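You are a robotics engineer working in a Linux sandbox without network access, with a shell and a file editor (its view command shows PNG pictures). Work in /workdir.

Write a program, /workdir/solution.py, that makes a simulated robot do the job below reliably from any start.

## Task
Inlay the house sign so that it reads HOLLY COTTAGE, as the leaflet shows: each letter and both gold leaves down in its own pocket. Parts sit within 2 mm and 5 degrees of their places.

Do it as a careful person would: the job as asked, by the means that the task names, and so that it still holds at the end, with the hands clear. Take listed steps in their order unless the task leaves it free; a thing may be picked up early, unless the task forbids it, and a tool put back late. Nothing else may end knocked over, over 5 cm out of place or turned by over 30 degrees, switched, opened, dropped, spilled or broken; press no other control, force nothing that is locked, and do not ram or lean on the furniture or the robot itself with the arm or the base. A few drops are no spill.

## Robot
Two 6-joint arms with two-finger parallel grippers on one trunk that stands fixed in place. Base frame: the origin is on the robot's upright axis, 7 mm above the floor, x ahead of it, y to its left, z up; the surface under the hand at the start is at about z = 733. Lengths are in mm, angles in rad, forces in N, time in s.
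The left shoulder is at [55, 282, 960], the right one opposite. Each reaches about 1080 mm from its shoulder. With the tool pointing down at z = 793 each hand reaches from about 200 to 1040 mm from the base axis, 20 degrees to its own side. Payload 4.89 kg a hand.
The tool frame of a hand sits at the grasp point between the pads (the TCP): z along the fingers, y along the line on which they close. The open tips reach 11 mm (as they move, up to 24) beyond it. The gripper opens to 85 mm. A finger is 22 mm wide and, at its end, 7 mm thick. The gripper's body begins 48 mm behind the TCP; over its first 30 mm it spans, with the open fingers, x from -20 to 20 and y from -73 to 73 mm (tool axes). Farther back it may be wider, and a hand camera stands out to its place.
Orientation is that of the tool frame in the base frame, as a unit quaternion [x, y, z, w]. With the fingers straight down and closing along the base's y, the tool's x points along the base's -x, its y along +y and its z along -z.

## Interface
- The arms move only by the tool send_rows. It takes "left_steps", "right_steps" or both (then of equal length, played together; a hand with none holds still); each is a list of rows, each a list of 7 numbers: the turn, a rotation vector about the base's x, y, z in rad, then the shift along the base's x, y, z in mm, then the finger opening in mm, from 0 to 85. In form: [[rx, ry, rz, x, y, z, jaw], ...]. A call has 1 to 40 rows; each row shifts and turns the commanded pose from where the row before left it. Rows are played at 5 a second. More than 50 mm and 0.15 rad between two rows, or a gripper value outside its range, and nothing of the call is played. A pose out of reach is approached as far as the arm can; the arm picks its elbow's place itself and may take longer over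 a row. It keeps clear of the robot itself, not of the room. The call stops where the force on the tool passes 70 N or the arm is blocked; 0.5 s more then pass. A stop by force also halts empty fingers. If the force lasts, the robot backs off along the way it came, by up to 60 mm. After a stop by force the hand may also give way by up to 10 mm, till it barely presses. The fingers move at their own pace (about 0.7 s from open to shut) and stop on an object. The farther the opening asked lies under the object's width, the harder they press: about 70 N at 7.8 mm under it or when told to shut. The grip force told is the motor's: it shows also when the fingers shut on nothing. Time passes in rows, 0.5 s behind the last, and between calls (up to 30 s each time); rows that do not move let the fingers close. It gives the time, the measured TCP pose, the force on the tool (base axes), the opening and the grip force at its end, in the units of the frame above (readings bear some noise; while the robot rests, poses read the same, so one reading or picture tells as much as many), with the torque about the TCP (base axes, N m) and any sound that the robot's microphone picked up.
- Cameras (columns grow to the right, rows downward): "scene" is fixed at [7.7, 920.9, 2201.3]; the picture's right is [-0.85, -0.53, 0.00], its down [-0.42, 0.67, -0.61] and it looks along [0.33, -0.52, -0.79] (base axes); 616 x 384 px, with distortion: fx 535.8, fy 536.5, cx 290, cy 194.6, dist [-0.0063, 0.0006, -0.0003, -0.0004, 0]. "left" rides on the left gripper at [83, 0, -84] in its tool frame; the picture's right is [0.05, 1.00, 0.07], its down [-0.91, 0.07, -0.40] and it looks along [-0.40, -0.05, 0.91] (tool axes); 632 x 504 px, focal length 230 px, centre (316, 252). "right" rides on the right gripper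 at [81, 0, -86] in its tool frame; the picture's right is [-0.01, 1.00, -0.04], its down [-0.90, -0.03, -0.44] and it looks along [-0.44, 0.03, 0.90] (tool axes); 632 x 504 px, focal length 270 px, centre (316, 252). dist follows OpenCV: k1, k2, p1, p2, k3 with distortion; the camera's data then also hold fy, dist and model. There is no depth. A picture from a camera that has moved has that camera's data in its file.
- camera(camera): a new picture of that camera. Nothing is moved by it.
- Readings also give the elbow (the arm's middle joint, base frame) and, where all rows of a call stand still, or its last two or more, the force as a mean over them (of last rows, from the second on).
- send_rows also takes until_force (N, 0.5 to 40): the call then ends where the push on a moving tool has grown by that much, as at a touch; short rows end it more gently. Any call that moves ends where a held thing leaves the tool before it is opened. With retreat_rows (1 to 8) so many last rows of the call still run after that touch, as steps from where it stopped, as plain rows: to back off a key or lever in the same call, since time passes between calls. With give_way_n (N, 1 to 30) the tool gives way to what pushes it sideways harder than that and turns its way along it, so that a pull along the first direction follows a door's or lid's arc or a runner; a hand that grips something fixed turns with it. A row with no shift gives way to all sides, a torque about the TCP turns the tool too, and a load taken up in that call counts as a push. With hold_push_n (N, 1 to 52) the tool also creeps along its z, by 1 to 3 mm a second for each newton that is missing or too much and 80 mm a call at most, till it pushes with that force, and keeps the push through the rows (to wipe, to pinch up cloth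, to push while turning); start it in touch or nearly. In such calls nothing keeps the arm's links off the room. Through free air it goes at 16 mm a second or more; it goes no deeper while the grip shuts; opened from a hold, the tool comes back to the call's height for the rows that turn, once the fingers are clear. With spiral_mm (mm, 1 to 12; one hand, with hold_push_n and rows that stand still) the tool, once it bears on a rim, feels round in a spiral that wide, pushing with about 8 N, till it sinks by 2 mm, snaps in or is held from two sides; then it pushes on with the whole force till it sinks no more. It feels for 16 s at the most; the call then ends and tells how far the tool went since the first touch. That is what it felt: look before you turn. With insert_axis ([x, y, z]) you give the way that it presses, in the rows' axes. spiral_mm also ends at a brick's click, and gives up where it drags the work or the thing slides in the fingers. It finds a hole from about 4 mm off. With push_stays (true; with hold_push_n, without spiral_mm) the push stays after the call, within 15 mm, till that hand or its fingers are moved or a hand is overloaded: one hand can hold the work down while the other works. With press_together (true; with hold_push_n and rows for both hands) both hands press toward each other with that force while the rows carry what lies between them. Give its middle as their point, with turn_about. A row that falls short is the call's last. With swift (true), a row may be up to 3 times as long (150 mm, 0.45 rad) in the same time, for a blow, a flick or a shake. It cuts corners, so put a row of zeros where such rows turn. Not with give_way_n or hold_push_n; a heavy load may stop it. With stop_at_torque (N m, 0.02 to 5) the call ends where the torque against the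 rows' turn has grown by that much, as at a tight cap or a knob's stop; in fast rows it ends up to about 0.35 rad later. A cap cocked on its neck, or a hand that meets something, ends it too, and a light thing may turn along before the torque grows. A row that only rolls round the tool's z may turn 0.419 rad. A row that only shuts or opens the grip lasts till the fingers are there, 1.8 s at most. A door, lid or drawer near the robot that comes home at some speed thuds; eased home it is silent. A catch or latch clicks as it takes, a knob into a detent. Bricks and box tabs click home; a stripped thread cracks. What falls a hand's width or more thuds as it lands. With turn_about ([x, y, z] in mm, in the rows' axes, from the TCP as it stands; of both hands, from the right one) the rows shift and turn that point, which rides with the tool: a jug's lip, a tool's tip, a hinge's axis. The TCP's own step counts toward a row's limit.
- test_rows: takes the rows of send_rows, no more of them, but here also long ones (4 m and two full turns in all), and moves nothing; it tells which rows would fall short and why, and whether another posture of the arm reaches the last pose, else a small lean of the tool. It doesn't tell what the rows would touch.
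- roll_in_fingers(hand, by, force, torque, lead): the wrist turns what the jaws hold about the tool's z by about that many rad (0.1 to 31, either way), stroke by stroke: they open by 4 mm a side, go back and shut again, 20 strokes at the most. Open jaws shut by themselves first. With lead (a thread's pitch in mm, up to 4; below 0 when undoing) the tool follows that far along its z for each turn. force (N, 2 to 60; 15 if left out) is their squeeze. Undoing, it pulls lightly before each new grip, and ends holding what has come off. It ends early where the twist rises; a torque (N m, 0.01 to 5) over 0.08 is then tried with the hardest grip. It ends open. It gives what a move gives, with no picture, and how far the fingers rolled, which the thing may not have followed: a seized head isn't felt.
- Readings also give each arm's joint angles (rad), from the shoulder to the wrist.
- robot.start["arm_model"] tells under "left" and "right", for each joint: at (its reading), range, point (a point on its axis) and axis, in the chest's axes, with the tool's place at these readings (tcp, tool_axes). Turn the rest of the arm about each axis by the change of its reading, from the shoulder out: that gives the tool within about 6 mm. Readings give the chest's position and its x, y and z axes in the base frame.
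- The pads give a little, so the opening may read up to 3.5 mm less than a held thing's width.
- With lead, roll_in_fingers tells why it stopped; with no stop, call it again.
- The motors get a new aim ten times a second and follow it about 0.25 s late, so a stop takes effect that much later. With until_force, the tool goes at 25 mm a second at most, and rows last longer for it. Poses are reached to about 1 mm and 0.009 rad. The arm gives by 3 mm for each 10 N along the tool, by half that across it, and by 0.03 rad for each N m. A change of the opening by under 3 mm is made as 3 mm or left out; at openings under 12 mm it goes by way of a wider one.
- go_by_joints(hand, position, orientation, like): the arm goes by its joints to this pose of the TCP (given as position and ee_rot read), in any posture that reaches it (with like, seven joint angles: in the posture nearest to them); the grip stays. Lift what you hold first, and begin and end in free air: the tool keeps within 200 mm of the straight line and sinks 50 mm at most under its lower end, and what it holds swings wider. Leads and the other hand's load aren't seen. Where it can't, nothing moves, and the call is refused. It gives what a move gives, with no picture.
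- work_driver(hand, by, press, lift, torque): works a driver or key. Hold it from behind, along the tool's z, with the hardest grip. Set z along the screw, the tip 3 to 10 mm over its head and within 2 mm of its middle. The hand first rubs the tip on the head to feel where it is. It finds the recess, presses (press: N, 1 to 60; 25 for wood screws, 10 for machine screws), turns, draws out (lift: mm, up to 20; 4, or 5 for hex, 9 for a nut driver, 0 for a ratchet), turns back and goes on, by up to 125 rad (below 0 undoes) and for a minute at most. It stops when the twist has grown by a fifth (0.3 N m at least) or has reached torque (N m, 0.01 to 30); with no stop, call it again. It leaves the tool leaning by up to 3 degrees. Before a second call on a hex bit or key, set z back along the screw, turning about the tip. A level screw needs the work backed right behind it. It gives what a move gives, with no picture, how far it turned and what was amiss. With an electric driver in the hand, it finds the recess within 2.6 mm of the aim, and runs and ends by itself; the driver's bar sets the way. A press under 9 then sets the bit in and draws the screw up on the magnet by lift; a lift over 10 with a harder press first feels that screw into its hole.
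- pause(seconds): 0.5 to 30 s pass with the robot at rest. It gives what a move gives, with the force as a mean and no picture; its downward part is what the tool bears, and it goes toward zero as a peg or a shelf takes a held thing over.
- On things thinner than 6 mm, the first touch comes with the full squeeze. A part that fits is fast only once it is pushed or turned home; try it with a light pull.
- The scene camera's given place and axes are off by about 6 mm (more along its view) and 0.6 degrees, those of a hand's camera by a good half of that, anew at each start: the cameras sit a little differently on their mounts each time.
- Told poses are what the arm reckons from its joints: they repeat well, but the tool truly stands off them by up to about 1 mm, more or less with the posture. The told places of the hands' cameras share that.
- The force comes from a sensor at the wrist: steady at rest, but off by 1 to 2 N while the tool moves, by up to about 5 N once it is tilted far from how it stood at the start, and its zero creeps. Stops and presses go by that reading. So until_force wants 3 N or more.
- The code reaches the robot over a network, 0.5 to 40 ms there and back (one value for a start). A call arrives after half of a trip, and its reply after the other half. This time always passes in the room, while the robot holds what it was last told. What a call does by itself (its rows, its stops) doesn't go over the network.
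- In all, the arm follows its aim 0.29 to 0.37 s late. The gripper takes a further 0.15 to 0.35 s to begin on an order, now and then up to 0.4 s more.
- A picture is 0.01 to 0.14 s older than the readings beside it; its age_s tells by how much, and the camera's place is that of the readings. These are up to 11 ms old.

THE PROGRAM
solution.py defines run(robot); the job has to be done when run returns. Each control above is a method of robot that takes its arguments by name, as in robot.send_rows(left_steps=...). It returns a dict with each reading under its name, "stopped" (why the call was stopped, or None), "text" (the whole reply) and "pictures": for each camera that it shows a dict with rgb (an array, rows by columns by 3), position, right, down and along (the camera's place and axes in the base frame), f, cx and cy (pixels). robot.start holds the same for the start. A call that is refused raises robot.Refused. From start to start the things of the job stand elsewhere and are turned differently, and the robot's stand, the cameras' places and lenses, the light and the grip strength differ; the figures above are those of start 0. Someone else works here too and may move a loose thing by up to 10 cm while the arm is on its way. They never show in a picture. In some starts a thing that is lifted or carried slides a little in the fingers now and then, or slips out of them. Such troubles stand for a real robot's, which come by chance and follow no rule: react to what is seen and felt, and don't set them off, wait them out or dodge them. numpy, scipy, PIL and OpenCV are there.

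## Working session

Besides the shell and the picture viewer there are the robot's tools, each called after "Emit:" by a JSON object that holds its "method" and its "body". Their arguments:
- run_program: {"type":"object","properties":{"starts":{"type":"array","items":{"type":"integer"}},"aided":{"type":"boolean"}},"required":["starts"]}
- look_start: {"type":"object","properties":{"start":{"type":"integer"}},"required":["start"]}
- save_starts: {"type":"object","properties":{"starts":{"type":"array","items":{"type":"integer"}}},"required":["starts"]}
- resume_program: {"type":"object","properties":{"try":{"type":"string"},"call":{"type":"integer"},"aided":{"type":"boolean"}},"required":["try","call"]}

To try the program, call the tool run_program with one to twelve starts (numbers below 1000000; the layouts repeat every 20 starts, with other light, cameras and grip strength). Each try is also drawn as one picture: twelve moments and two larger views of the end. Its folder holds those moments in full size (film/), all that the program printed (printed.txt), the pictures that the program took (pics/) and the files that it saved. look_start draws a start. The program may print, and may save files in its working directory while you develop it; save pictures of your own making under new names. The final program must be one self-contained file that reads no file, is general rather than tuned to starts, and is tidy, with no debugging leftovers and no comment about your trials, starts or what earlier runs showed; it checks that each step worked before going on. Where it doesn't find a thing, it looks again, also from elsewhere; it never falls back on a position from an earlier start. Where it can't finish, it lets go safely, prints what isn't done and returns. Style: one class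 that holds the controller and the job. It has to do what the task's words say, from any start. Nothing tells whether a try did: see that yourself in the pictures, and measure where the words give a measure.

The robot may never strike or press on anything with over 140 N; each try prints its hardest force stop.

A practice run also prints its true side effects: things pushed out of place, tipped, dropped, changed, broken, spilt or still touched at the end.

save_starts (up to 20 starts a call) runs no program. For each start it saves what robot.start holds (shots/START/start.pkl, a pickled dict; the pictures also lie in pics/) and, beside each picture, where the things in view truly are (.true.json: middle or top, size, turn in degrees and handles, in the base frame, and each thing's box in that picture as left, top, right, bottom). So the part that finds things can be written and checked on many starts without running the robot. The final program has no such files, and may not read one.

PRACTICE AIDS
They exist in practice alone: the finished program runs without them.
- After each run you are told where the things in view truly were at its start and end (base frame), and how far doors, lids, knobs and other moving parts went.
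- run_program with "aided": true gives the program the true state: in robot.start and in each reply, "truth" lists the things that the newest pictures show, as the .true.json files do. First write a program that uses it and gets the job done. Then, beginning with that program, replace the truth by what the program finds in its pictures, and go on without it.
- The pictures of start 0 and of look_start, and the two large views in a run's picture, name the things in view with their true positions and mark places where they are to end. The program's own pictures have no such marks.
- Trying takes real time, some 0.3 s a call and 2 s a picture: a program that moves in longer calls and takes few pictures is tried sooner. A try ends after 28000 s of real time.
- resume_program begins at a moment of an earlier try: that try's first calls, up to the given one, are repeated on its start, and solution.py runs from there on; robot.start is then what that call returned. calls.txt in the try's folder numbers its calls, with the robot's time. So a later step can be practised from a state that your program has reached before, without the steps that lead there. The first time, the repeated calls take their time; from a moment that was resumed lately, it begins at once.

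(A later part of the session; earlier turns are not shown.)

```bash
cd /workdir; cat dev/p0_head.py dev/p2_ctrl.py dev/dbg.py
```

```text
"""Inlays the house sign HOLLY COTTAGE in the leaflet's order: top row, bottom row, leaves.

The hand cameras are calibrated on the plaque.  Each part is found by its outline and gripped by
its upper half.  Over the plaque, the held part and its pocket are measured in one picture, and
the part is then felt into the pocket.  Lengths are in mm, angles in rad, poses are 4 x 4
matrices; the frame of a part or of the plaque lies in the middle of its top face.
"""
from copy import copy
from itertools import combinations, product
from types import SimpleNamespace

import cv2
import numpy as np
from numpy.lib.stride_tricks import sliding_window_view
from numpy.linalg import inv, norm
from scipy.ndimage import gaussian_filter1d, maximum_filter
from scipy.optimize import least_squares
from scipy.spatial import cKDTree
from scipy.spatial.transform import Rotation

# The design of the sign for a plaque 360 mm long; the actual size is measured.
LEAF = "leaf"
OUTLINES = {
    "H": "-17.98,21.48 -17.98,-21.48 -6.38,-21.48 -6.38,-5.27 6.38,-5.27 6.38,-21.48 "
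         "17.98,-21.48 17.98,21.48 6.38,21.48 6.38,5.92 -6.38,5.92 -6.38,21.48",
    "O": "-3.45,22.12 -7.88,21.06 -12.21,18.74 -14.46,16.53 -16.38,13.93 -17.63,11.44 "
         "-19.11,6.49 -19.58,-0.76 -19.17,-6.13 -17.32,-12.39 -14.57,-16.51 -11.34,-19.35 "
         "-7.57,-21.12 -3.81,-22.02 1.55,-22.25 5.61,-21.67 9.54,-20.24 12.52,-18.36 "
         "14.99,-15.94 17.07,-12.54 18.36,-9.32 19.41,-3.6 19.54,0.4 19.08,6.15 18.15,9.88 "
         "16.81,13.16 14.81,16.14 12.46,18.47 8.85,20.61 5.03,21.85 1.11,22.24 | -0.9,11.92 "
         "2.34,11.45 4.49,10.26 6.42,8 7.61,3.75 7.58,-3.02 6.81,-7.3 4.91,-10.07 2,-11.67 "
         "-1.9,-11.66 -4.71,-10.2 -6.71,-7.32 -7.54,-3.76 -7.48,4.21 -6.51,7.89 -4.33,10.62",
    "L": "-15.05,21.48 -15.05,-21.48 15.05,-21.48 15.05,-10.41 -3.47,-10.41 -3.47,21.48",
    "Y": "-19.96,21.48 -5.65,-5 -5.65,-21.48 5.93,-21.48 5.93,-4.84 20.03,21.48 7.42,21.48 "
         "0.34,6.98 -6.71,21.48",
    "C": "-3.09,22.07 -6.38,21.25 -9.37,20.05 -13.44,16.68 -15.9,12.65 -17.24,8.74 -18.03,3.59 "
         "-18.01,-4.54 -16.93,-9.44 -15.55,-13.33 -13.64,-16.21 -11.3,-18.66 -7.94,-20.7 "
         "-4.61,-21.71 -0.92,-22.28 4.33,-22.01 7.55,-21.23 10.05,-20.13 12.49,-18.54 "
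         "14.57,-16.36 16.31,-13.4 17.77,-8.18 18.01,-4.09 7.42,-4.15 6.9,-7.23 5.47,-9.93 "
         "2.38,-11.79 -1.49,-11.71 -4.2,-9.73 -5.94,-5.24 -6.29,0.75 -6.06,4.56 -5.31,7.68 "
         "-3.69,10.44 -1.2,11.55 1.81,11.72 4.18,10.64 5.91,8.6 7.16,3.74 17.92,3.94 17.64,8.08 "
         "16.78,11.86 15.44,14.77 14.13,16.56 10.71,19.81 6.98,21.43 4.59,22.02 0.91,22.28",
    "T": "-17.57,21.48 -17.57,10.35 -5.82,10.35 -5.82,-21.48 5.82,-21.48 5.82,10.35 17.57,10.35 "
         "17.57,21.48",
    "A": "-6.78,21.48 -19.91,-21.48 -8.03,-21.48 -6.55,-15.52 6.05,-15.52 7.69,-21.48 "
         "19.91,-21.48 6.75,21.48 | -0.18,9.99 3.53,-5.67 -3.92,-5.67",
    "G": "-12.06,18.41 -14.87,15.5 -16.91,12.07 -18.38,7.32 -19,2.95 -19.16,-1.34 -18.35,-8.53 "
         "-16.85,-12.99 -15.08,-16.17 -12.61,-18.73 -10.47,-20.17 -7.86,-21.34 -3.8,-22.18 "
         "0.73,-22.24 3.89,-21.72 7.33,-20.58 11.84,-17.63 12.96,-21.53 18.87,-21.39 18.92,2.25 "
         "-0.3,2.4 -0.17,-6.33 8.44,-6.5 6.37,-9.78 3.68,-11.67 -0.32,-11.84 -3.21,-10.95 "
         "-5.9,-8.38 -7.18,-4.32 -7.26,3.42 -6.53,7.05 -4.95,9.61 -2.37,11.33 1.3,11.95 "
         "4.45,11.16 6.51,9.5 8.4,5.87 19.1,5.96 18.4,10.48 17.1,13.76 15.32,16.32 13.19,18.38 "
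         "10.63,19.94 7.39,21.29 2.77,22.23 -3.82,21.96 -8.54,20.48",
    "E": "-15.82,21.48 -15.82,-21.48 15.82,-21.48 15.82,-11.22 -4.14,-11.22 -4.14,-4.71 "
         "12.57,-4.71 12.57,5.22 -4.14,5.22 -4.14,11.18 15.37,11.18 15.37,21.48",
    LEAF: "23.2,0.5 19.24,2.41 15.23,6.26 12.71,11.27 8.07,10.73 3.91,11.6 0.5,13.65 -0.75,13.65 "
          "-4.36,11.57 -8.42,10.72 -13.1,11.28 -14.92,6.54 -18.17,2.75 -21.9,0.45 -21.9,-0.45 "
          "-18.17,-2.75 -14.92,-6.54 -13.1,-11.28 -8.42,-10.72 -4.36,-11.57 -0.75,-13.65 "
          "0.5,-13.65 3.91,-11.6 8.07,-10.73 12.71,-11.27 15.23,-6.26 19.24,-2.41 23.2,-0.5",
}
STEPS = [
    [("H", -79.76, 28.89, 0), ("O", -36.02, 28.88, 0), ("L", 4.91, 28.9, 0),
     ("L", 41.34, 28.9, 0), ("Y", 77.69, 28.91, 0)],
    [("C", -125.81, -46.19, 0), ("O", -82.02, -46.2, 0), ("T", -38.65, -46.14, 0),
     ("T", 2.9, -46.14, 0), ("A", 41.76, -46.14, 0), ("G", 86.94, -46.14, 0),
     ("E", 127.99, -46.15, 0)],
    [(LEAF, -132.22, 28.97, 140), (LEAF, 132.06, 29.0, 40)],
]
PART_THICKNESS = 16.07
PLAQUE_THICKNESS = 23.6
POCKET_DEPTH = 5.3
POCKET_PLAY = 0.38
GOLD_LINE_WIDTH = 2.9
PLAQUE_MARGIN = 8.2
BETWEEN_ROWS = -8.6
LEAFLET_WIDTH, LEAFLET_HEIGHT, LEAFLET_LEAN = 410.0, 300.0, 0.55

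# Ways to hold a part: turn of the closing line from the part's y in degrees, shift across that
# line, and how much less secure the hold is than the best one.
GRASPS = {
    "H": [(0, 0, 0), (90, 0, 0), (90, 9, 1), (90, -9, 1)],
    "O": [(0, 0, 0), (90, 0, 0), (0, 5, 1), (0, -5, 1), (90, 5, 1), (90, -5, 1),
          (20, 0, 4), (-20, 0, 4), (45, 0, 4), (-45, 0, 4), (70, 0, 4), (-70, 0, 4)],
    "L": [(0, -6, 0), (0, -11, 1), (0, 0, 1), (90, -13, 2), (90, -19, 3), (90, 8, 3)],
    "Y": [(0, 0, 0), (90, -21, 4), (90, 15, 6)],
    "C": [(0, 0, 0), (0, 5, 1), (0, -5, 1), (90, 0, 1), (45, 0, 4), (-45, 0, 4)],
    "T": [(0, 0, 0), (0, 6, 1), (0, -6, 1), (90, 13, 2), (90, 19, 3), (90, -8, 3)],
    "A": [(0, 0, 0), (90, -15, 6), (90, 0, 7)],
    "G": [(0, 0, 0), (0, 5, 1), (0, -5, 1), (90, 0, 1), (90, -5, 2), (45, 0, 5), (-45, 0, 4)],
    "E": [(0, 0, 0), (0, 7, 1), (0, -7, 1), (90, 13, 2), (90, -13, 2)],
    LEAF: [(11, 0, 0), (-11, 0, 0), (48, 0, 4), (-48, 0, 4), (90, 0, 6)],
}
# The tool may lean about the closing line, in degrees, to reach a far part.
LEANS = (0, 8, -8, 16, -16, 26, -26, 35, -35)
NEARLY_SYMMETRIC = ("H", LEAF)
ONE_SIDED = ("L", "G")
# Bounds of the faces' hues, counted from the hue of the bare wood in the pockets.
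CREAM = ((-0.42, 0.1), (-0.09, 0.7))
GOLD = ((-0.2, -3.0), (0.25, -0.27))

TEMPLATE_STEP, TEMPLATE_HALF = 1.5, 20
CHART_LOW, CHART_HIGH, CHART_STEP = np.array([250, -801]), np.array([1249, 801]), 3.0
ROUGH_TABLE_HEIGHT = 738.0
# Where to look for parts: ahead of the plaque's middle and to either side of it.
SURVEY_PLACES = ((-160, 330), (70, 310))
SEARCH_PLACES = ((-50, 420), (-60, 230), (130, 400), (-240, 380), (-240, 140), (0, 70),
                 (130, 220), (-130, 580), (70, 580))

# How far a fit may stray from its guess: along x, y, z and about x, y, z.
LYING = (20, 20, 4, 0.08, 0.08, 0.5)
COCKED = (20, 20, 6, 0.3, 0.3, 0.5)
LEVEL = (20, 20, 4, 0.001, 0.001, 0.5)
IN_PLANE = (5, 5, 0.02, 0.001, 0.001, 0.2)
PLAQUE_NEARBY = (5, 5, 0.3, 0.0005, 0.0005, 0.03)
PLAQUE_ANYWHERE = (30, 30, 30, 0.03, 0.03, 0.1)

DOWN = np.diag([-1.0, 1.0, -1.0, 1.0])
HALF_TURN = np.diag([-1.0, -1.0, 1.0, 1.0])
OPEN = 85.0
VIEWING_JAW = 72.0
SQUEEZE = 10.0
FINGER_WIDTH, FINGER_THICKNESS = 22.0, 7.5
# Points on a finger: how far behind its tip and how far outside its pad.
FINGER_PROFILE = ((0, 4), *product(range(0, 25, 4), (0, FINGER_THICKNESS)), (24, 16), (30, 12),
                  (30, 28), (40, 32), (62, 42), (85, 52))
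TIPS_OVER_PLAQUE = 2.2
WRIST_RANGE = 2.93
TRAVEL_HEIGHT = 60.0
HOVER_HEIGHT = 28.0
TIPPING_TILT = 0.66
ARM_GIVE = 0.45
# Where a part is tried, counted from its pocket: across and along the closing line, and the turn.
TRIAL_OFFSETS = ((0, 0, 0), (0.7, 0, 0), (-0.7, 0, 0), (0, 0.6, 0), (0, -0.6, 0), (0, 0, 0.02),
                 (0, 0, -0.02), (0.7, 0.6, 0), (-0.7, 0.6, 0), (-0.7, -0.6, 0), (0.7, -0.6, 0),
                 (1.4, 0, 0), (-1.4, 0, 0))
# Balls (x, y, z, radius) round the gripper's body, its camera and the wrist, and round the open
# fingers and a held part as well.
BODY_BALLS = np.array([(0, 0, -120, 48), (83, 0, -95, 38), (0, 0, -240, 65)])
HAND_BALLS = np.vstack([BODY_BALLS, [(0, 55, -45, 24), (0, -55, -45, 24), (0, 45, 5, 14),
                                     (0, -45, 5, 14), (0, 0, 20, 28)]])


class SignInlayer:
    """Drives both arms and does the job."""

    def __init__(self, robot):
        self.robot = robot
        self.state = robot.start
        self.hands = [self.describe_hand("left", 1), self.describe_hand("right", -1)]
        self.plaque = self.plaque_pose = self.leaflet = self.templates = None
        self.parts = []
        self.setbacks = []
        self.phantoms = []
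        self.ground = grid(CHART_LOW, CHART_HIGH, CHART_STEP)
        self.bare = np.zeros(self.ground.shape[:2], bool)

    def describe_hand(self, name, side):
        base = np.add(self.state["chest position"], self.state["arm_model"][name]["point"][0])
        hand = SimpleNamespace(name=name, side=side, base=base, jaw=OPEN, parked=False,
                               correction=np.eye(4), level=None, wood=None, table=None,
                               readings=1, views=[])
        hand.aim = self.tool(hand)
        hand.mount = inv(hand.aim) @ told_pose(self.state["pictures"][name])
        return hand

    # ------------------------------------------------------------------------------ the arms

    def tool(self, hand):
        turn = Rotation.from_quat(self.state[hand.name + "_ee_rot"]).as_rotvec()
        return pose(self.state[hand.name + "_position"], turn)

    def width(self, hand):
        return self.state[hand.name + "_width"]

    def holds(self, hand):
        return self.width(hand) > hand.jaw + SQUEEZE / 2

    @staticmethod
    def reach_left(hand, tool):
        """By how much the arm could stretch beyond this pose of the tool."""
        x, y, z = apply(tool, (0, 0, -242)) - hand.base
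        out = np.sqrt(max(0, x * x + y * y - 133.5 ** 2))
        return 812 - np.hypot(out - 100 * abs(tool[2, 2]), z)

    @staticmethod
    def heading(hand, place):
        """Direction of the arm's plane; with the tool at this yaw the wrist is in mid-range."""
        x, y = place[:2] - hand.base[:2]
        return np.arctan2(y, x) + hand.side * np.arcsin(min(1, 133.5 / np.hypot(x, y)))

    def wrist(self, hand, tool):
        return wrap(yaw_of(tool @ DOWN) - self.heading(hand, tool[:3, 3]))

    def send(self, hand, rows, **options):
        """Plays rows and keeps track of the commanded pose; tells whether the tool arrived."""
        rows = [[float(value) for value in row] for row in rows]
        self.state = self.robot.send_rows(**{hand.name + "_steps": rows}, **options)
        hand.jaw, hand.parked = rows[-1][6], False
        for row in rows:
            place = hand.aim[:3, 3]
            hand.aim = pose(place + row[3:6], row[:3]) @ pose(-place) @ hand.aim
        lag = offset(hand.aim, self.tool(hand))
        arrived = not self.state["stopped"] and norm(lag[:3]) < 9 and norm(lag[3:]) < 0.04
        if not arrived and not options or 'limit' in (self.state["stopped"] or ''): dbg('  BLOCKED', hand.name, lag, (self.state["stopped"] or self.state['text'])[:160].replace('\n', ' '), self.tool(hand)[:3, 3])  #DBG
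        if "hold_push_n" in options:
            push = self.state[hand.name + "_ft_force"][2] * (not self.state["stopped"])
            hand.aim[:3, 3] = raised(self.tool(hand), -ARM_GIVE * push)[:3, 3]
            hand.readings = 0
        elif "until_force" in options and not arrived:
            way = np.array(rows[0][3:6]) / norm(rows[0][3:6])
            hand.aim[:3, 3] += way * (way @ (self.tool(hand) - hand.aim)[:3, 3])
            hand.readings = min(hand.readings, 3)
        elif not arrived:
            hand.aim, hand.readings = self.tool(hand), 0
        return arrived

    def settle(self, hand):
        """At rest in free air: averages the readings into what is known of the commanded pose."""
        lag = offset(hand.aim, self.tool(hand))
        if norm(lag[:3]) > 2.5: dbg('  resync', lag[:3], hand.readings)  #DBG
        hand.readings = hand.readings + 1 if norm(lag[:3]) < 2.5 else 1
        hand.aim = hand.aim @ pose(lag[:3] / hand.readings, lag[3:] / hand.readings)

    def poses_between(self, hand, start, end, pace):
        """Steps of a straight move that turns the wrist the way its range allows."""
        ends = []
        for tool in (start, end):
            yaw = self.heading(hand, tool[:3, 3]) + self.wrist(hand, tool)
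            upright = flat((0, 0, 0), yaw) @ DOWN
            ends.append(np.r_[tool[:3, 3], yaw, apply(upright, offset(upright, tool)[3:])])
        change = ends[1] - ends[0]
        count = max(norm(change[:3]) / pace, (abs(change[3]) + norm(change[4:])) / 0.14, 1)
        return [pose(step[:3], step[4:]) @ flat((0, 0, 0), step[3]) @ DOWN
                for step in np.linspace(*ends, int(np.ceil(count)) + 1)[1:]]

    def path(self, hand, targets, pace=45):
        return [tool for start, end in zip([hand.aim, *targets], targets)
                for tool in self.poses_between(hand, start, end, pace)]

    def move(self, hand, *targets, jaw=None, pace=45, rest=0, **options):
        """Moves the tool through these poses; tells whether it arrived."""
        jaw = hand.jaw if jaw is None else jaw
        path = self.path(hand, targets, pace)
        rows = [[*Rotation.from_matrix(after[:3, :3] @ before[:3, :3].T).as_rotvec(),
                 *(after - before)[:3, 3], jaw] for before, after in zip([hand.aim] + path, path)]
        rows += [[0] * 6 + [jaw]] * rest
        return all(self.send(hand, rows[first:first + 40], **options)
                   for first in range(0, len(rows), 40))

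    def travel(self, hand, target, jaw=None):
        """Moves the tool over everything on the table, and round the leaflet, to a pose."""
        height = self.plaque_pose[2, 3] + TRAVEL_HEIGHT + 45 * bool(self.awkward())
        up, over = (at_height(tool, max(height, tool[2, 3])) for tool in (hand.aim, target))
        routes = [[up, over]]
        for back in (60, 120, 180, 240):
            limit = max(380, max(up[0, 3], over[0, 3]) - back)
            routes.append([up, *(pose((min(0, limit - tool[0, 3]), 0, 0)) @ tool
                                 for tool in (up, over)), over])
        gaps = [min(map(self.leaflet_gap, self.path(hand, route, 20))) for route in routes]
        route = next(route for route, gap in zip(routes, gaps) if gap >= min(20, max(gaps) - 2))
        if len(route) > 2: dbg('  detour', np.round(gaps))  #DBG
        arrived = self.move(hand, *route, target, jaw=jaw, rest=2)
        self.settle(hand)
        return arrived

    def set_jaw(self, hand, jaw):
        self.send(hand, [[0] * 6 + [jaw]] * 3)

    def park(self, hand):
        if not hand.parked:
            tool = flat(hand.base + (300, 130 * hand.side, 40), 0) @ DOWN
            if self.plaque is None:
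                self.move(hand, tool)
            else:
                self.move(hand, raised(hand.aim, np.clip(tool[2, 3] - 100 - hand.aim[2, 3], 0, 60)))
                self.travel(hand, tool)
            hand.parked = True

    def use(self, hand):
        """Makes way for this hand and takes the plaque's height as this arm reckons it."""
< truncated lines 281-379 >
...      continue
            sightings.append(self.sight_plaque(hand, 270, -0.9))
            correction, frame, growth, misfit = adjust_camera(sightings, self.plaque_pose, level)
            dbg('calib', hand.name, offset(np.eye(4), correction), frame[:3, 3], str(round(self.plaque.scale * growth, 4)), misfit)  #DBG
            if misfit < 4:
                hand.correction, hand.level = correction, level
                self.plaque, self.plaque_pose = plaque_shape(self.plaque.scale * growth), frame
                return
        raise RuntimeError(f"the {hand.name} camera could not be calibrated on the plaque")

    def track_plaque(self, view, held=()):
        """Follows small shifts of the plaque; tells whether the picture shows it there."""
        frame, quality = fit_plaque(view, self.plaque, self.plaque_pose, PLAQUE_NEARBY,
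                                    covered=[*self.inlaid(), *self.parts, *held])
        dbg('  plaque', fmt(offset(self.plaque_pose, frame)), quality)  #DBG
        if quality > 0.6:
            self.plaque_pose = at_height(levelled(frame), self.plaque_pose[2, 3])
        return quality > 0.6

    def review_plaque(self, hand):
        """Finds the plaque again from above, wherever it has been moved, and gives the picture."""
        self.use(hand)
        middle = self.plaque_pose[:3, 3]
        for height, turn in ((230, 0), (300, 1.2), (340, -1.2)):
            yaw = self.heading(hand, middle) + turn
            self.travel(hand, self.viewpoint(hand, middle, height, yaw))
            view = self.look(hand)
            if self.track_plaque(view):
                return view
            quality, frame, _ = find_plaque(view, middle[2], [self.plaque.scale])
            if quality > 0.25:
                self.plaque_pose = at_height(levelled(frame), middle[2])
                if self.track_plaque(view):
                    return view
        raise RuntimeError("the plaque was not found again")

    def seat(self, pocket):
        """Pose of a part that is down in this pocket."""
        height = (PART_THICKNESS - POCKET_DEPTH) * self.plaque.scale
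        return raised(self.plaque_pose @ pocket.pose, height)

    def part_in(self, pocket):
        return SimpleNamespace(kind=pocket.kind, shape=pocket.shape, pose=self.seat(pocket),
                               quality=0.0, examiner=None, awkward=False)

    def inlaid(self):
        return [self.part_in(pocket) for pocket in self.plaque.pockets if pocket.filled]

    def plaque_rim(self):
        return apply(self.plaque_pose, in_space(self.plaque.rim))[:, :2]

    def plaque_gap(self, place):
        """Distance from the plaque's rim, below zero over the plaque."""
        return -cv2.pointPolygonTest(self.plaque_rim().astype(np.float32), tuple(place[:2]), True)

    # ------------------------------------------------------------------------------ the table

    def table_height(self):
        return self.plaque_pose[2, 3] - PLAQUE_THICKNESS * self.plaque.scale

    def chart(self, hand, view):
        """Notes where a picture shows bare table."""
        colour = table_colour(view, self.plaque_rim(), self.table_height())
        hand.table = hand.table if colour is None else colour
        if hand.table is not None:
            ground = in_space(self.ground, self.table_height())
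            near = in_sight(view, ground) & (norm(ground - view.pose[:3, 3], axis=-1) < 480)
            self.bare[near] = bare_table(view, ground, hand.table)[near]

    def locate_leaflet(self):
        """Finds the leaflet in the calibration pictures, so that the hands can keep off it."""
        views = []
        for hand in self.hands:
            for view in hand.views + [make_view(self.robot.start["pictures"][hand.name])]:
                view.pose = view.told @ hand.correction
                views.append(view)
        for hand, turn in product(self.hands[::-1], (2.6, -2.6)):
            self.leaflet = find_leaflet(views, self.table_height())
            dbg('leaflet', self.leaflet and (self.leaflet.pose[:2, 3], self.leaflet.half))  #DBG
            if self.leaflet and self.leaflet.half > 150:
                return
            place = self.plaque_pose[:3, 3] + (100, 80 * hand.side, 0)
            views.append(self.look_at(hand, place, 370, turn))

    def leaflet_gap(self, tool):
        """How far a hand at this pose keeps from the leaflet."""
        if self.leaflet is None:
            return np.inf
        border = max(30, LEAFLET_WIDTH - 2 * self.leaflet.half)
        gaps = leaflet_gaps(self.leaflet, apply(tool, HAND_BALLS[:, :3]), border)
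        return min(gaps - HAND_BALLS[:, 3])

    def doubt(self, part):
        part.examiner = None
        self.phantoms.append(copy(part))

    def doubts(self, part):
        """How often such a part was thought to lie here and a closer look didn't bear it out."""
        return sum(other.kind == part.kind and distance(part.pose, other.pose) < 15
                   for other in self.phantoms)

    def is_loose_part(self, hand, fit):
        """Tells a loose part from a pocket, an inlaid part, print and chance edges."""
        view = fit.views[0]
        sight = np.linspace(view.pose[:3, 3], fit.pose[:3, 3], 30)
        if self.leaflet and leaflet_gaps(self.leaflet, sight, 10).min() < 0:
            return False
        height = fit.pose[2, 3] - self.plaque_pose[2, 3]
        gap = self.plaque_gap(along_sight(view, fit.pose, -height)[:3, 3])
        if (height < 6 and gap < -5) or (height > 7 and gap > 35 and fit.match < 0.7):
            return False
        evident, gloss = fit.quality > 0.9 and fit.match > 0.55, 0.5
        for pocket in self.plaque.pockets:
            seat = self.seat(pocket)
            above = fit.pose[2, 3] - seat[2, 3]
            if distance(along_sight(view, fit.pose, -above), seat) < 15:
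                if pocket.filled and (above < 10 or fit.quality < 0.9):
                    return False
                evident, gloss = evident and above > 2, 0.0
        hue = hue_at(view, apply(fit.pose, fit.shape.face)) - hand.wood
        needed = 0.985 + 0.03 * self.doubts(fit) + 0.09 * fit.shape.mirrored
        return (evident or suits(fit.kind, hue, gloss)) and fit.quality + 0.2 * fit.match > needed

    def scan(self, hand, view, centres, radius):
        """Adds the parts that a picture shows round points, and about as high, to those known."""
        self.chart(hand, view)
        found = distinct([fit for centre in centres
                          for fit in find_parts(view, self.templates, centre, radius + 15)
                          if self.is_loose_part(hand, fit)])
        found = [fit for fit in found if norm(fit.pose[:2, 3] - centres[0][:2]) < radius
                 and not any(part.kind != fit.kind and part.quality > fit.quality + 0.05
                             and overlap(part, fit) for part in self.parts)]
        dbg('  scan', view.n, ' '.join(f"{f.kind}({f.pose[0, 3]:.0f},{f.pose[1, 3]:.0f},{f.pose[2, 3] - self.table_height():.0f}|{f.quality:.2f},{f.match:.2f}" + (f",t{np.degrees(tilt_of(f.pose)):.0f})" if tilt_of(f.pose) > .15 else ')') for f in found))  #DBG
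        for fit in found:
            if fit.shape.mirrored:
                dbg('  MIRRORED', fit.kind)  #DBG
                fit.pose, fit.awkward = fit.pose @ back_of(fit.shape), True
                fit.shape = part_shape(fit.kind, self.plaque.scale)
        self.parts = found + [part for part in self.parts
                              if not any(overlap(part, fit) for fit in found)]
        return found

    def levels(self, place):
        """Where the top of a part would be if it lay at this place on the table or the plaque."""
        return [in_space(place[:2], z + PART_THICKNESS * self.plaque.scale + 3)
                for z in (self.table_height(), self.plaque_pose[2, 3])]

    def survey(self, hand, place):
        """Looks for parts on the table round a place."""
        low = self.levels(place)[0]
        self.scan(hand, self.look_at(hand, low, 240), [low], 290)

    def search(self, hand, place, turn=0.0):
        """Looks for parts round a place, on the table as well as on the plaque."""
        low, high = self.levels(place)
        self.scan(hand, self.look_at(hand, high, 180, turn), [low, high], 200)

    def heights(self, centre, without=None):
        """The relief of the table, the plaque and the known parts round a point."""
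        return relief(centre, self.table_height(), self.plaque_rim(), self.plaque_pose[2, 3],
                      [part for part in self.parts + self.inlaid() if part is not without])

    def hunt(self, hand, place, lost, radius=130):
        """Looks round a place from all sides for a part that may rest in any attitude."""
        centre = in_space(place[:2], self.table_height() + 32)
        views = [self.look_at(hand, centre, 115 + radius)]
        for turn in (-2.4, -0.8, 0.8, 2.4):
            back = 100 * flat((0, 0, 0), self.heading(hand, centre) + turn)[:3, 0]
            views.append(self.look_at(hand, centre - back, 175, turn))
        part = find_tumbled(views, lost, centre, radius, hand.wood, self.heights(centre))
        note_hunt(self, views, lost, centre, radius, part)  #DBG
        if part is None or part.quality < 0.25:
            return
        if part.quality > 0.48 and norm(middle_of(part)[:2] - centre[:2]) < 45:
            part.examiner = hand
            self.parts.append(part)
        elif radius > 45:
            self.hunt(hand, middle_of(part), lost, 45)

    def loose(self, kind):
        return [part for part in self.parts if part.kind == kind]

    def awkward(self):
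        return [part for part in self.parts if part.awkward]

    def lacks(self, kind):
        return len(self.loose(kind)) < self.missing().count(kind)

    def recover(self, hand, lost):
        """Looks for a part round the place where it was last known."""
        self.doubt(lost)
        place = middle_of(lost)
        self.search(hand, place)
        if self.lacks(lost.kind):
            self.search(hand, place, 2.0)
        if self.lacks(lost.kind):
            self.hunt(hand, place, lost)

    def find(self, kind):
        """Looks from ever more places till a part of this kind is known."""
        places = [self.plaque_pose[:3, 3] + (ahead, aside * side, 0)
                  for ahead, aside in SEARCH_PLACES for side in (1, -1)]
        traces = [part for part in self.phantoms if part.kind == kind][-2:]
        looks = [(self.search, place, 0.0) for place in places]
        looks += [(self.hunt, middle_of(lost) + shift, lost) for lost in traces
                  for shift in ((0, 110, 0), (0, -110, 0), (-110, 0, 0), (110, 0, 0))]
        looks += [(self.search, place, 2.0) for place in places]
        for look, place, how in looks:
            if self.loose(kind):
                break
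            place[0] = max(place[0], 380)
            look(self.nearer_hand(place), place, how)
        return bool(self.loose(kind))


import pickle, time, traceback
np.set_printoptions(suppress=True, linewidth=200, precision=2)
VIEWS = []
DROP_TEST, DROP_TILT = 0.8, 0.65
LOG = []
FITS = []
JOB = []
def fmt(o): return str(np.r_[o[:3], np.degrees(o[3:])].round(2))
def dbg(*a):
    t = JOB[0].state['time_s'] if JOB else 0
    LOG.append(f'{t:5.0f} ' + ' '.join(f'{x:.2f}' if isinstance(x, (float, np.floating)) else str(x) for x in a))
def keep(job, hand, view):
    view = keep2(job, hand, view)
    if job.state["time_s"] > (2600 if DROP_TEST else 1600) or sum(l.split()[1].isupper() for l in LOG) > (60 if DROP_TEST else 30): raise KeyError("watchdog")
    return view
def keep2(job, hand, view):
    d = dict(vars(view)); d['rgb'] = None; d['hand'] = hand.name; d['plaque_pose'] = job.plaque_pose; d['scale'] = job.plaque and job.plaque.scale
    d['t'] = job.state['time_s']; d['filled'] = job.plaque and [p.filled for p in job.plaque.pockets]
    VIEWS.append(d); view.n = len(VIEWS) - 1
    return view
HUNTS = []
DROPPED = []
RNG = np.random.default_rng()
def note_hunt(job, views, lost, centre, radius, part):
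    HUNTS.append(dict(ids=[v.n for v in views], kind=lost.kind, lost=lost.pose, centre=centre, radius=radius, best=part and (part.pose, part.quality), parts=[(p.kind, p.pose) for p in job.parts + job.inlaid()], table=job.table_height()))
    other = [f.quality for f in FITS if part and norm(middle_of(f) - middle_of(part)) > 20]
    dbg('  hunt', len(HUNTS) - 1, lost.kind, radius, [v.n for v in views], part and (middle_of(part) - (0, 0, job.table_height())).round(1), part and 'tilt %.0f' % np.degrees(np.arccos(part.pose[2, 2].clip(-1, 1))), part and part.quality, 'elsewhere', max(other, default=0.0))
def note_plan(best):
    if best is None: return dbg('  NOPLAN')
    t = best.take; g = getattr(t, 'grasp', None)
    dbg(' plan', t.hand.name, t.part.kind, t.part.pose[:2, 3].round(), best.action.__name__, best.cost, 'tilt', round(np.degrees(tilt_of(t.tool))), *(['rest', round(np.degrees(np.arccos(g.rest[2, 2].clip(-1, 1)))), 'room', round(t.jaw - g.width), 'g', round(g.cost, 1)] if g else []))
def test_drop(job, take, grip, pocket):
    if not DROP_TEST or any(p is pocket for p in DROPPED): return False
    DROPPED.append(pocket)
    if RNG.random() > DROP_TEST: return False
    hand = take.hand
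    rim = apply(job.plaque_pose, along_outline([job.plaque.rim], 5, 0)[0])
    for _ in range(200):
        u = RNG.random()
        if u < 0.45 or not job.inlaid(): p = rim[RNG.integers(len(rim))] + RNG.normal(0, 7, 3)
        else: p = job.inlaid()[RNG.integers(len(job.inlaid()))].pose[:3, 3] + RNG.normal(0, 22, 3)
        tool = flat((p[0], p[1], job.plaque_pose[2, 3] + 68), RNG.uniform(-3.14, 3.14)) @ DOWN @ pose(turn=np.r_[RNG.uniform(-DROP_TILT, DROP_TILT, 2), 0])
        if job.strain(hand, tool) < 20 and job.leaflet_gap(tool) > 25 and job.reach_left(hand, levelled(tool @ DOWN) @ DOWN) > 25: break
    job.travel(hand, tool)
    job.set_jaw(hand, take.grasp.width + 25)
    dbg('  testdrop', pocket.kind, tool[:3, 3], np.degrees(tilt_of(tool)))
    job.lose(hand, take.part, grip)
    return True
def run(robot):
    job = SignInlayer(robot); JOB[:] = [job]; t0 = time.time(); c0 = time.process_time()
    try:
        job.work()
    except Exception:
        dbg('CRASH', traceback.format_exc()); print(traceback.format_exc()[-300:])
    finally:
        open('log.txt', 'w').write('\n'.join(LOG) + '\n')
        pickle.dump(dict(views=VIEWS, hunts=HUNTS, bare=np.packbits(job.bare), leaflet=job.leaflet and vars(job.leaflet), wood={h.name: h.wood for h in job.hands}, table={h.name: h.table for h in job.hands}, plaque_pose=job.plaque_pose, scale=job.plaque and job.plaque.scale), open('log.pkl', 'wb'))
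        print(' '.join(l.split()[0]+':'+l.split()[1] for l in LOG if l.split()[1].isupper() and l.split()[1]!='PARTS'))
        print('sim', job.state['time_s'], 'real', round(time.time() - t0), 'cpu', round(time.process_time() - c0), 'pics', len(VIEWS))
```

```bash
cd /workdir; sed -n 135,245p dev/p2_ctrl.py
```

```text
                self.move(hand, raised(hand.aim, np.clip(tool[2, 3] - 100 - hand.aim[2, 3], 0, 60)))
                self.travel(hand, tool)
            hand.parked = True

    def use(self, hand):
        """Makes way for this hand and takes the plaque's height as this arm reckons it."""
        for other in self.hands:
            if other is not hand:
                self.park(other)
        if hand.level is not None:
            self.plaque_pose = at_height(self.plaque_pose, hand.level)

    # ------------------------------------------------------------------------------ the cameras

    def look(self, hand):
        picture = self.robot.camera(camera=hand.name)["pictures"][hand.name]
        tool = told_pose(picture) @ inv(hand.mount)
        return keep(self, hand, make_view(picture, hand.correction, tool, self.width(hand)))  #DBG
        return make_view(picture, hand.correction, tool, self.width(hand))

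    def viewpoint(self, hand, target, height, yaw):
        """A safe pose within reach that puts the camera about this high over a target."""
        ahead = hand.mount[0, 3] - 0.14 * height
        place = target + (ahead * np.cos(yaw), ahead * np.sin(yaw), height + hand.mount[2, 3])
        inward = (hand.base[:2] - place[:2]) / norm(hand.base[:2] - place[:2])
        place[:2] += inward * max(0, 20 - self.reach_left(hand, flat(place, yaw) @ DOWN))
        tools = [flat(place - (back, 0, 0), yaw) @ DOWN for back in range(0, 300, 10)]
        return max(tools, key=lambda tool: min(20, self.leaflet_gap(tool)))

    def look_at(self, hand, target, height, turn=0.0):
        self.use(hand)
        yaw = self.heading(hand, target) + turn
        self.travel(hand, self.viewpoint(hand, target, height, yaw), OPEN)
        return self.look(hand)

    def nearer_hand(self, place):
        return min(self.hands, key=lambda hand: norm(place[:2] - hand.base[:2]))

    # ------------------------------------------------------------------------------ the plaque

    def overviews(self):
        """Pictures of the whole table, first those at hand and then from other places."""
        for hand in self.hands:
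            yield make_view(self.robot.start["pictures"][hand.name], tool=hand.aim, jaw=OPEN)
        for aside in (50, 300):
            for hand in self.hands:
                self.use(hand)
                place = (600, aside * hand.side, ROUGH_TABLE_HEIGHT + 330)
                self.move(hand, flat(place, 0) @ DOWN, rest=2)
                yield self.look(hand)

    def locate_plaque(self):
        z = ROUGH_TABLE_HEIGHT + PLAQUE_THICKNESS
        for view in self.overviews():
            quality, frame, scale = find_plaque(view, z, np.arange(0.85, 1.11, 0.05))
            dbg('plaque', quality, frame[:3, 3], scale)  #DBG
            if quality > 0.65:
                eye = view.pose[2, 3]
                self.plaque = plaque_shape(scale * (eye - z) / (eye - frame[2, 3]))
                middle = unproject(view, project(view, frame[:3, 3]), z)
                self.plaque_pose = flat(middle, yaw_of(frame))
                return
        raise RuntimeError("the plaque was not found")

    def sight_plaque(self, hand, height, turn):
        """Looks at the plaque: the camera's told pose and the plaque's pose in it, or None."""
        view = self.look_at(hand, self.plaque_pose[:3, 3], height, turn)
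        frame, quality = fit_plaque(view, self.plaque, self.plaque_pose, PLAQUE_ANYWHERE,
                                    (14, 9, 6, 4, 2.5, 1.5))
        if quality < 0.6:
            frame = find_plaque(view, self.plaque_pose[2, 3], [self.plaque.scale])[1]
        frame, quality = fit_plaque(view, self.plaque, frame, PLAQUE_ANYWHERE, (2.5, 1.5, 1.5))
        if quality < 0.6:
            return None
        self.plaque_pose = levelled(frame)
        self.chart(hand, view)
        floors = np.vstack([apply(raised(frame, -2) @ pocket.pose, pocket.shape.face)
                            for pocket in self.plaque.pockets])
        hand.wood = hue_at(view, floors[in_sight(view, floors)])
        hand.views.append(view)
        return view.told, inv(view.pose) @ frame

    def touch_plaque(self, hand):
        """Feels the height of the plaque's top between the two rows of pockets."""
        tools = [self.plaque_pose @ pose((x, BETWEEN_ROWS * self.plaque.scale, tip_length(0))) @ way
                 for x in (0, -60, 60, -120, 120) for way in (DOWN, DOWN @ HALF_TURN)]
        tool = min(tools, key=lambda tool: round(self.strain(hand, tool), 0))
        self.travel(hand, raised(tool, 22), jaw=0)
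        self.move(hand, raised(tool, -22), pace=2, until_force=4)
        level = self.tool(hand)[2, 3] - tip_length(0) if self.state["stopped"] else None
        self.move(hand, raised(hand.aim, TRAVEL_HEIGHT))
        return level

    def calibrate(self, hand):
        """Finds how the hand's camera sits, and the plaque's size, from pictures and a touch."""
        for _ in range(4):
            sightings = [self.sight_plaque(hand, height, turn)
                         for height, turn in ((310, 0), (190, 1.8), (170, 0), (190, -1.8))]
            if sightings.count(None) > 1:
                continue
            _, self.plaque_pose, _, misfit = adjust_camera(sightings, self.plaque_pose)
            dbg('calib0', misfit, self.plaque_pose[:3, 3])  #DBG
            level = self.touch_plaque(hand) if misfit < 4 else None
            if level is None:
                continue
            sightings.append(self.sight_plaque(hand, 270, -0.9))
            correction, frame, growth, misfit = adjust_camera(sightings, self.plaque_pose, level)
            dbg('calib', hand.name, offset(np.eye(4), correction), frame[:3, 3], str(round(self.plaque.scale * growth, 4)), misfit)  #DBG
            if misfit < 4:
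                hand.correction, hand.level = correction, level
                self.plaque, self.plaque_pose = plaque_shape(self.plaque.scale * growth), frame
```

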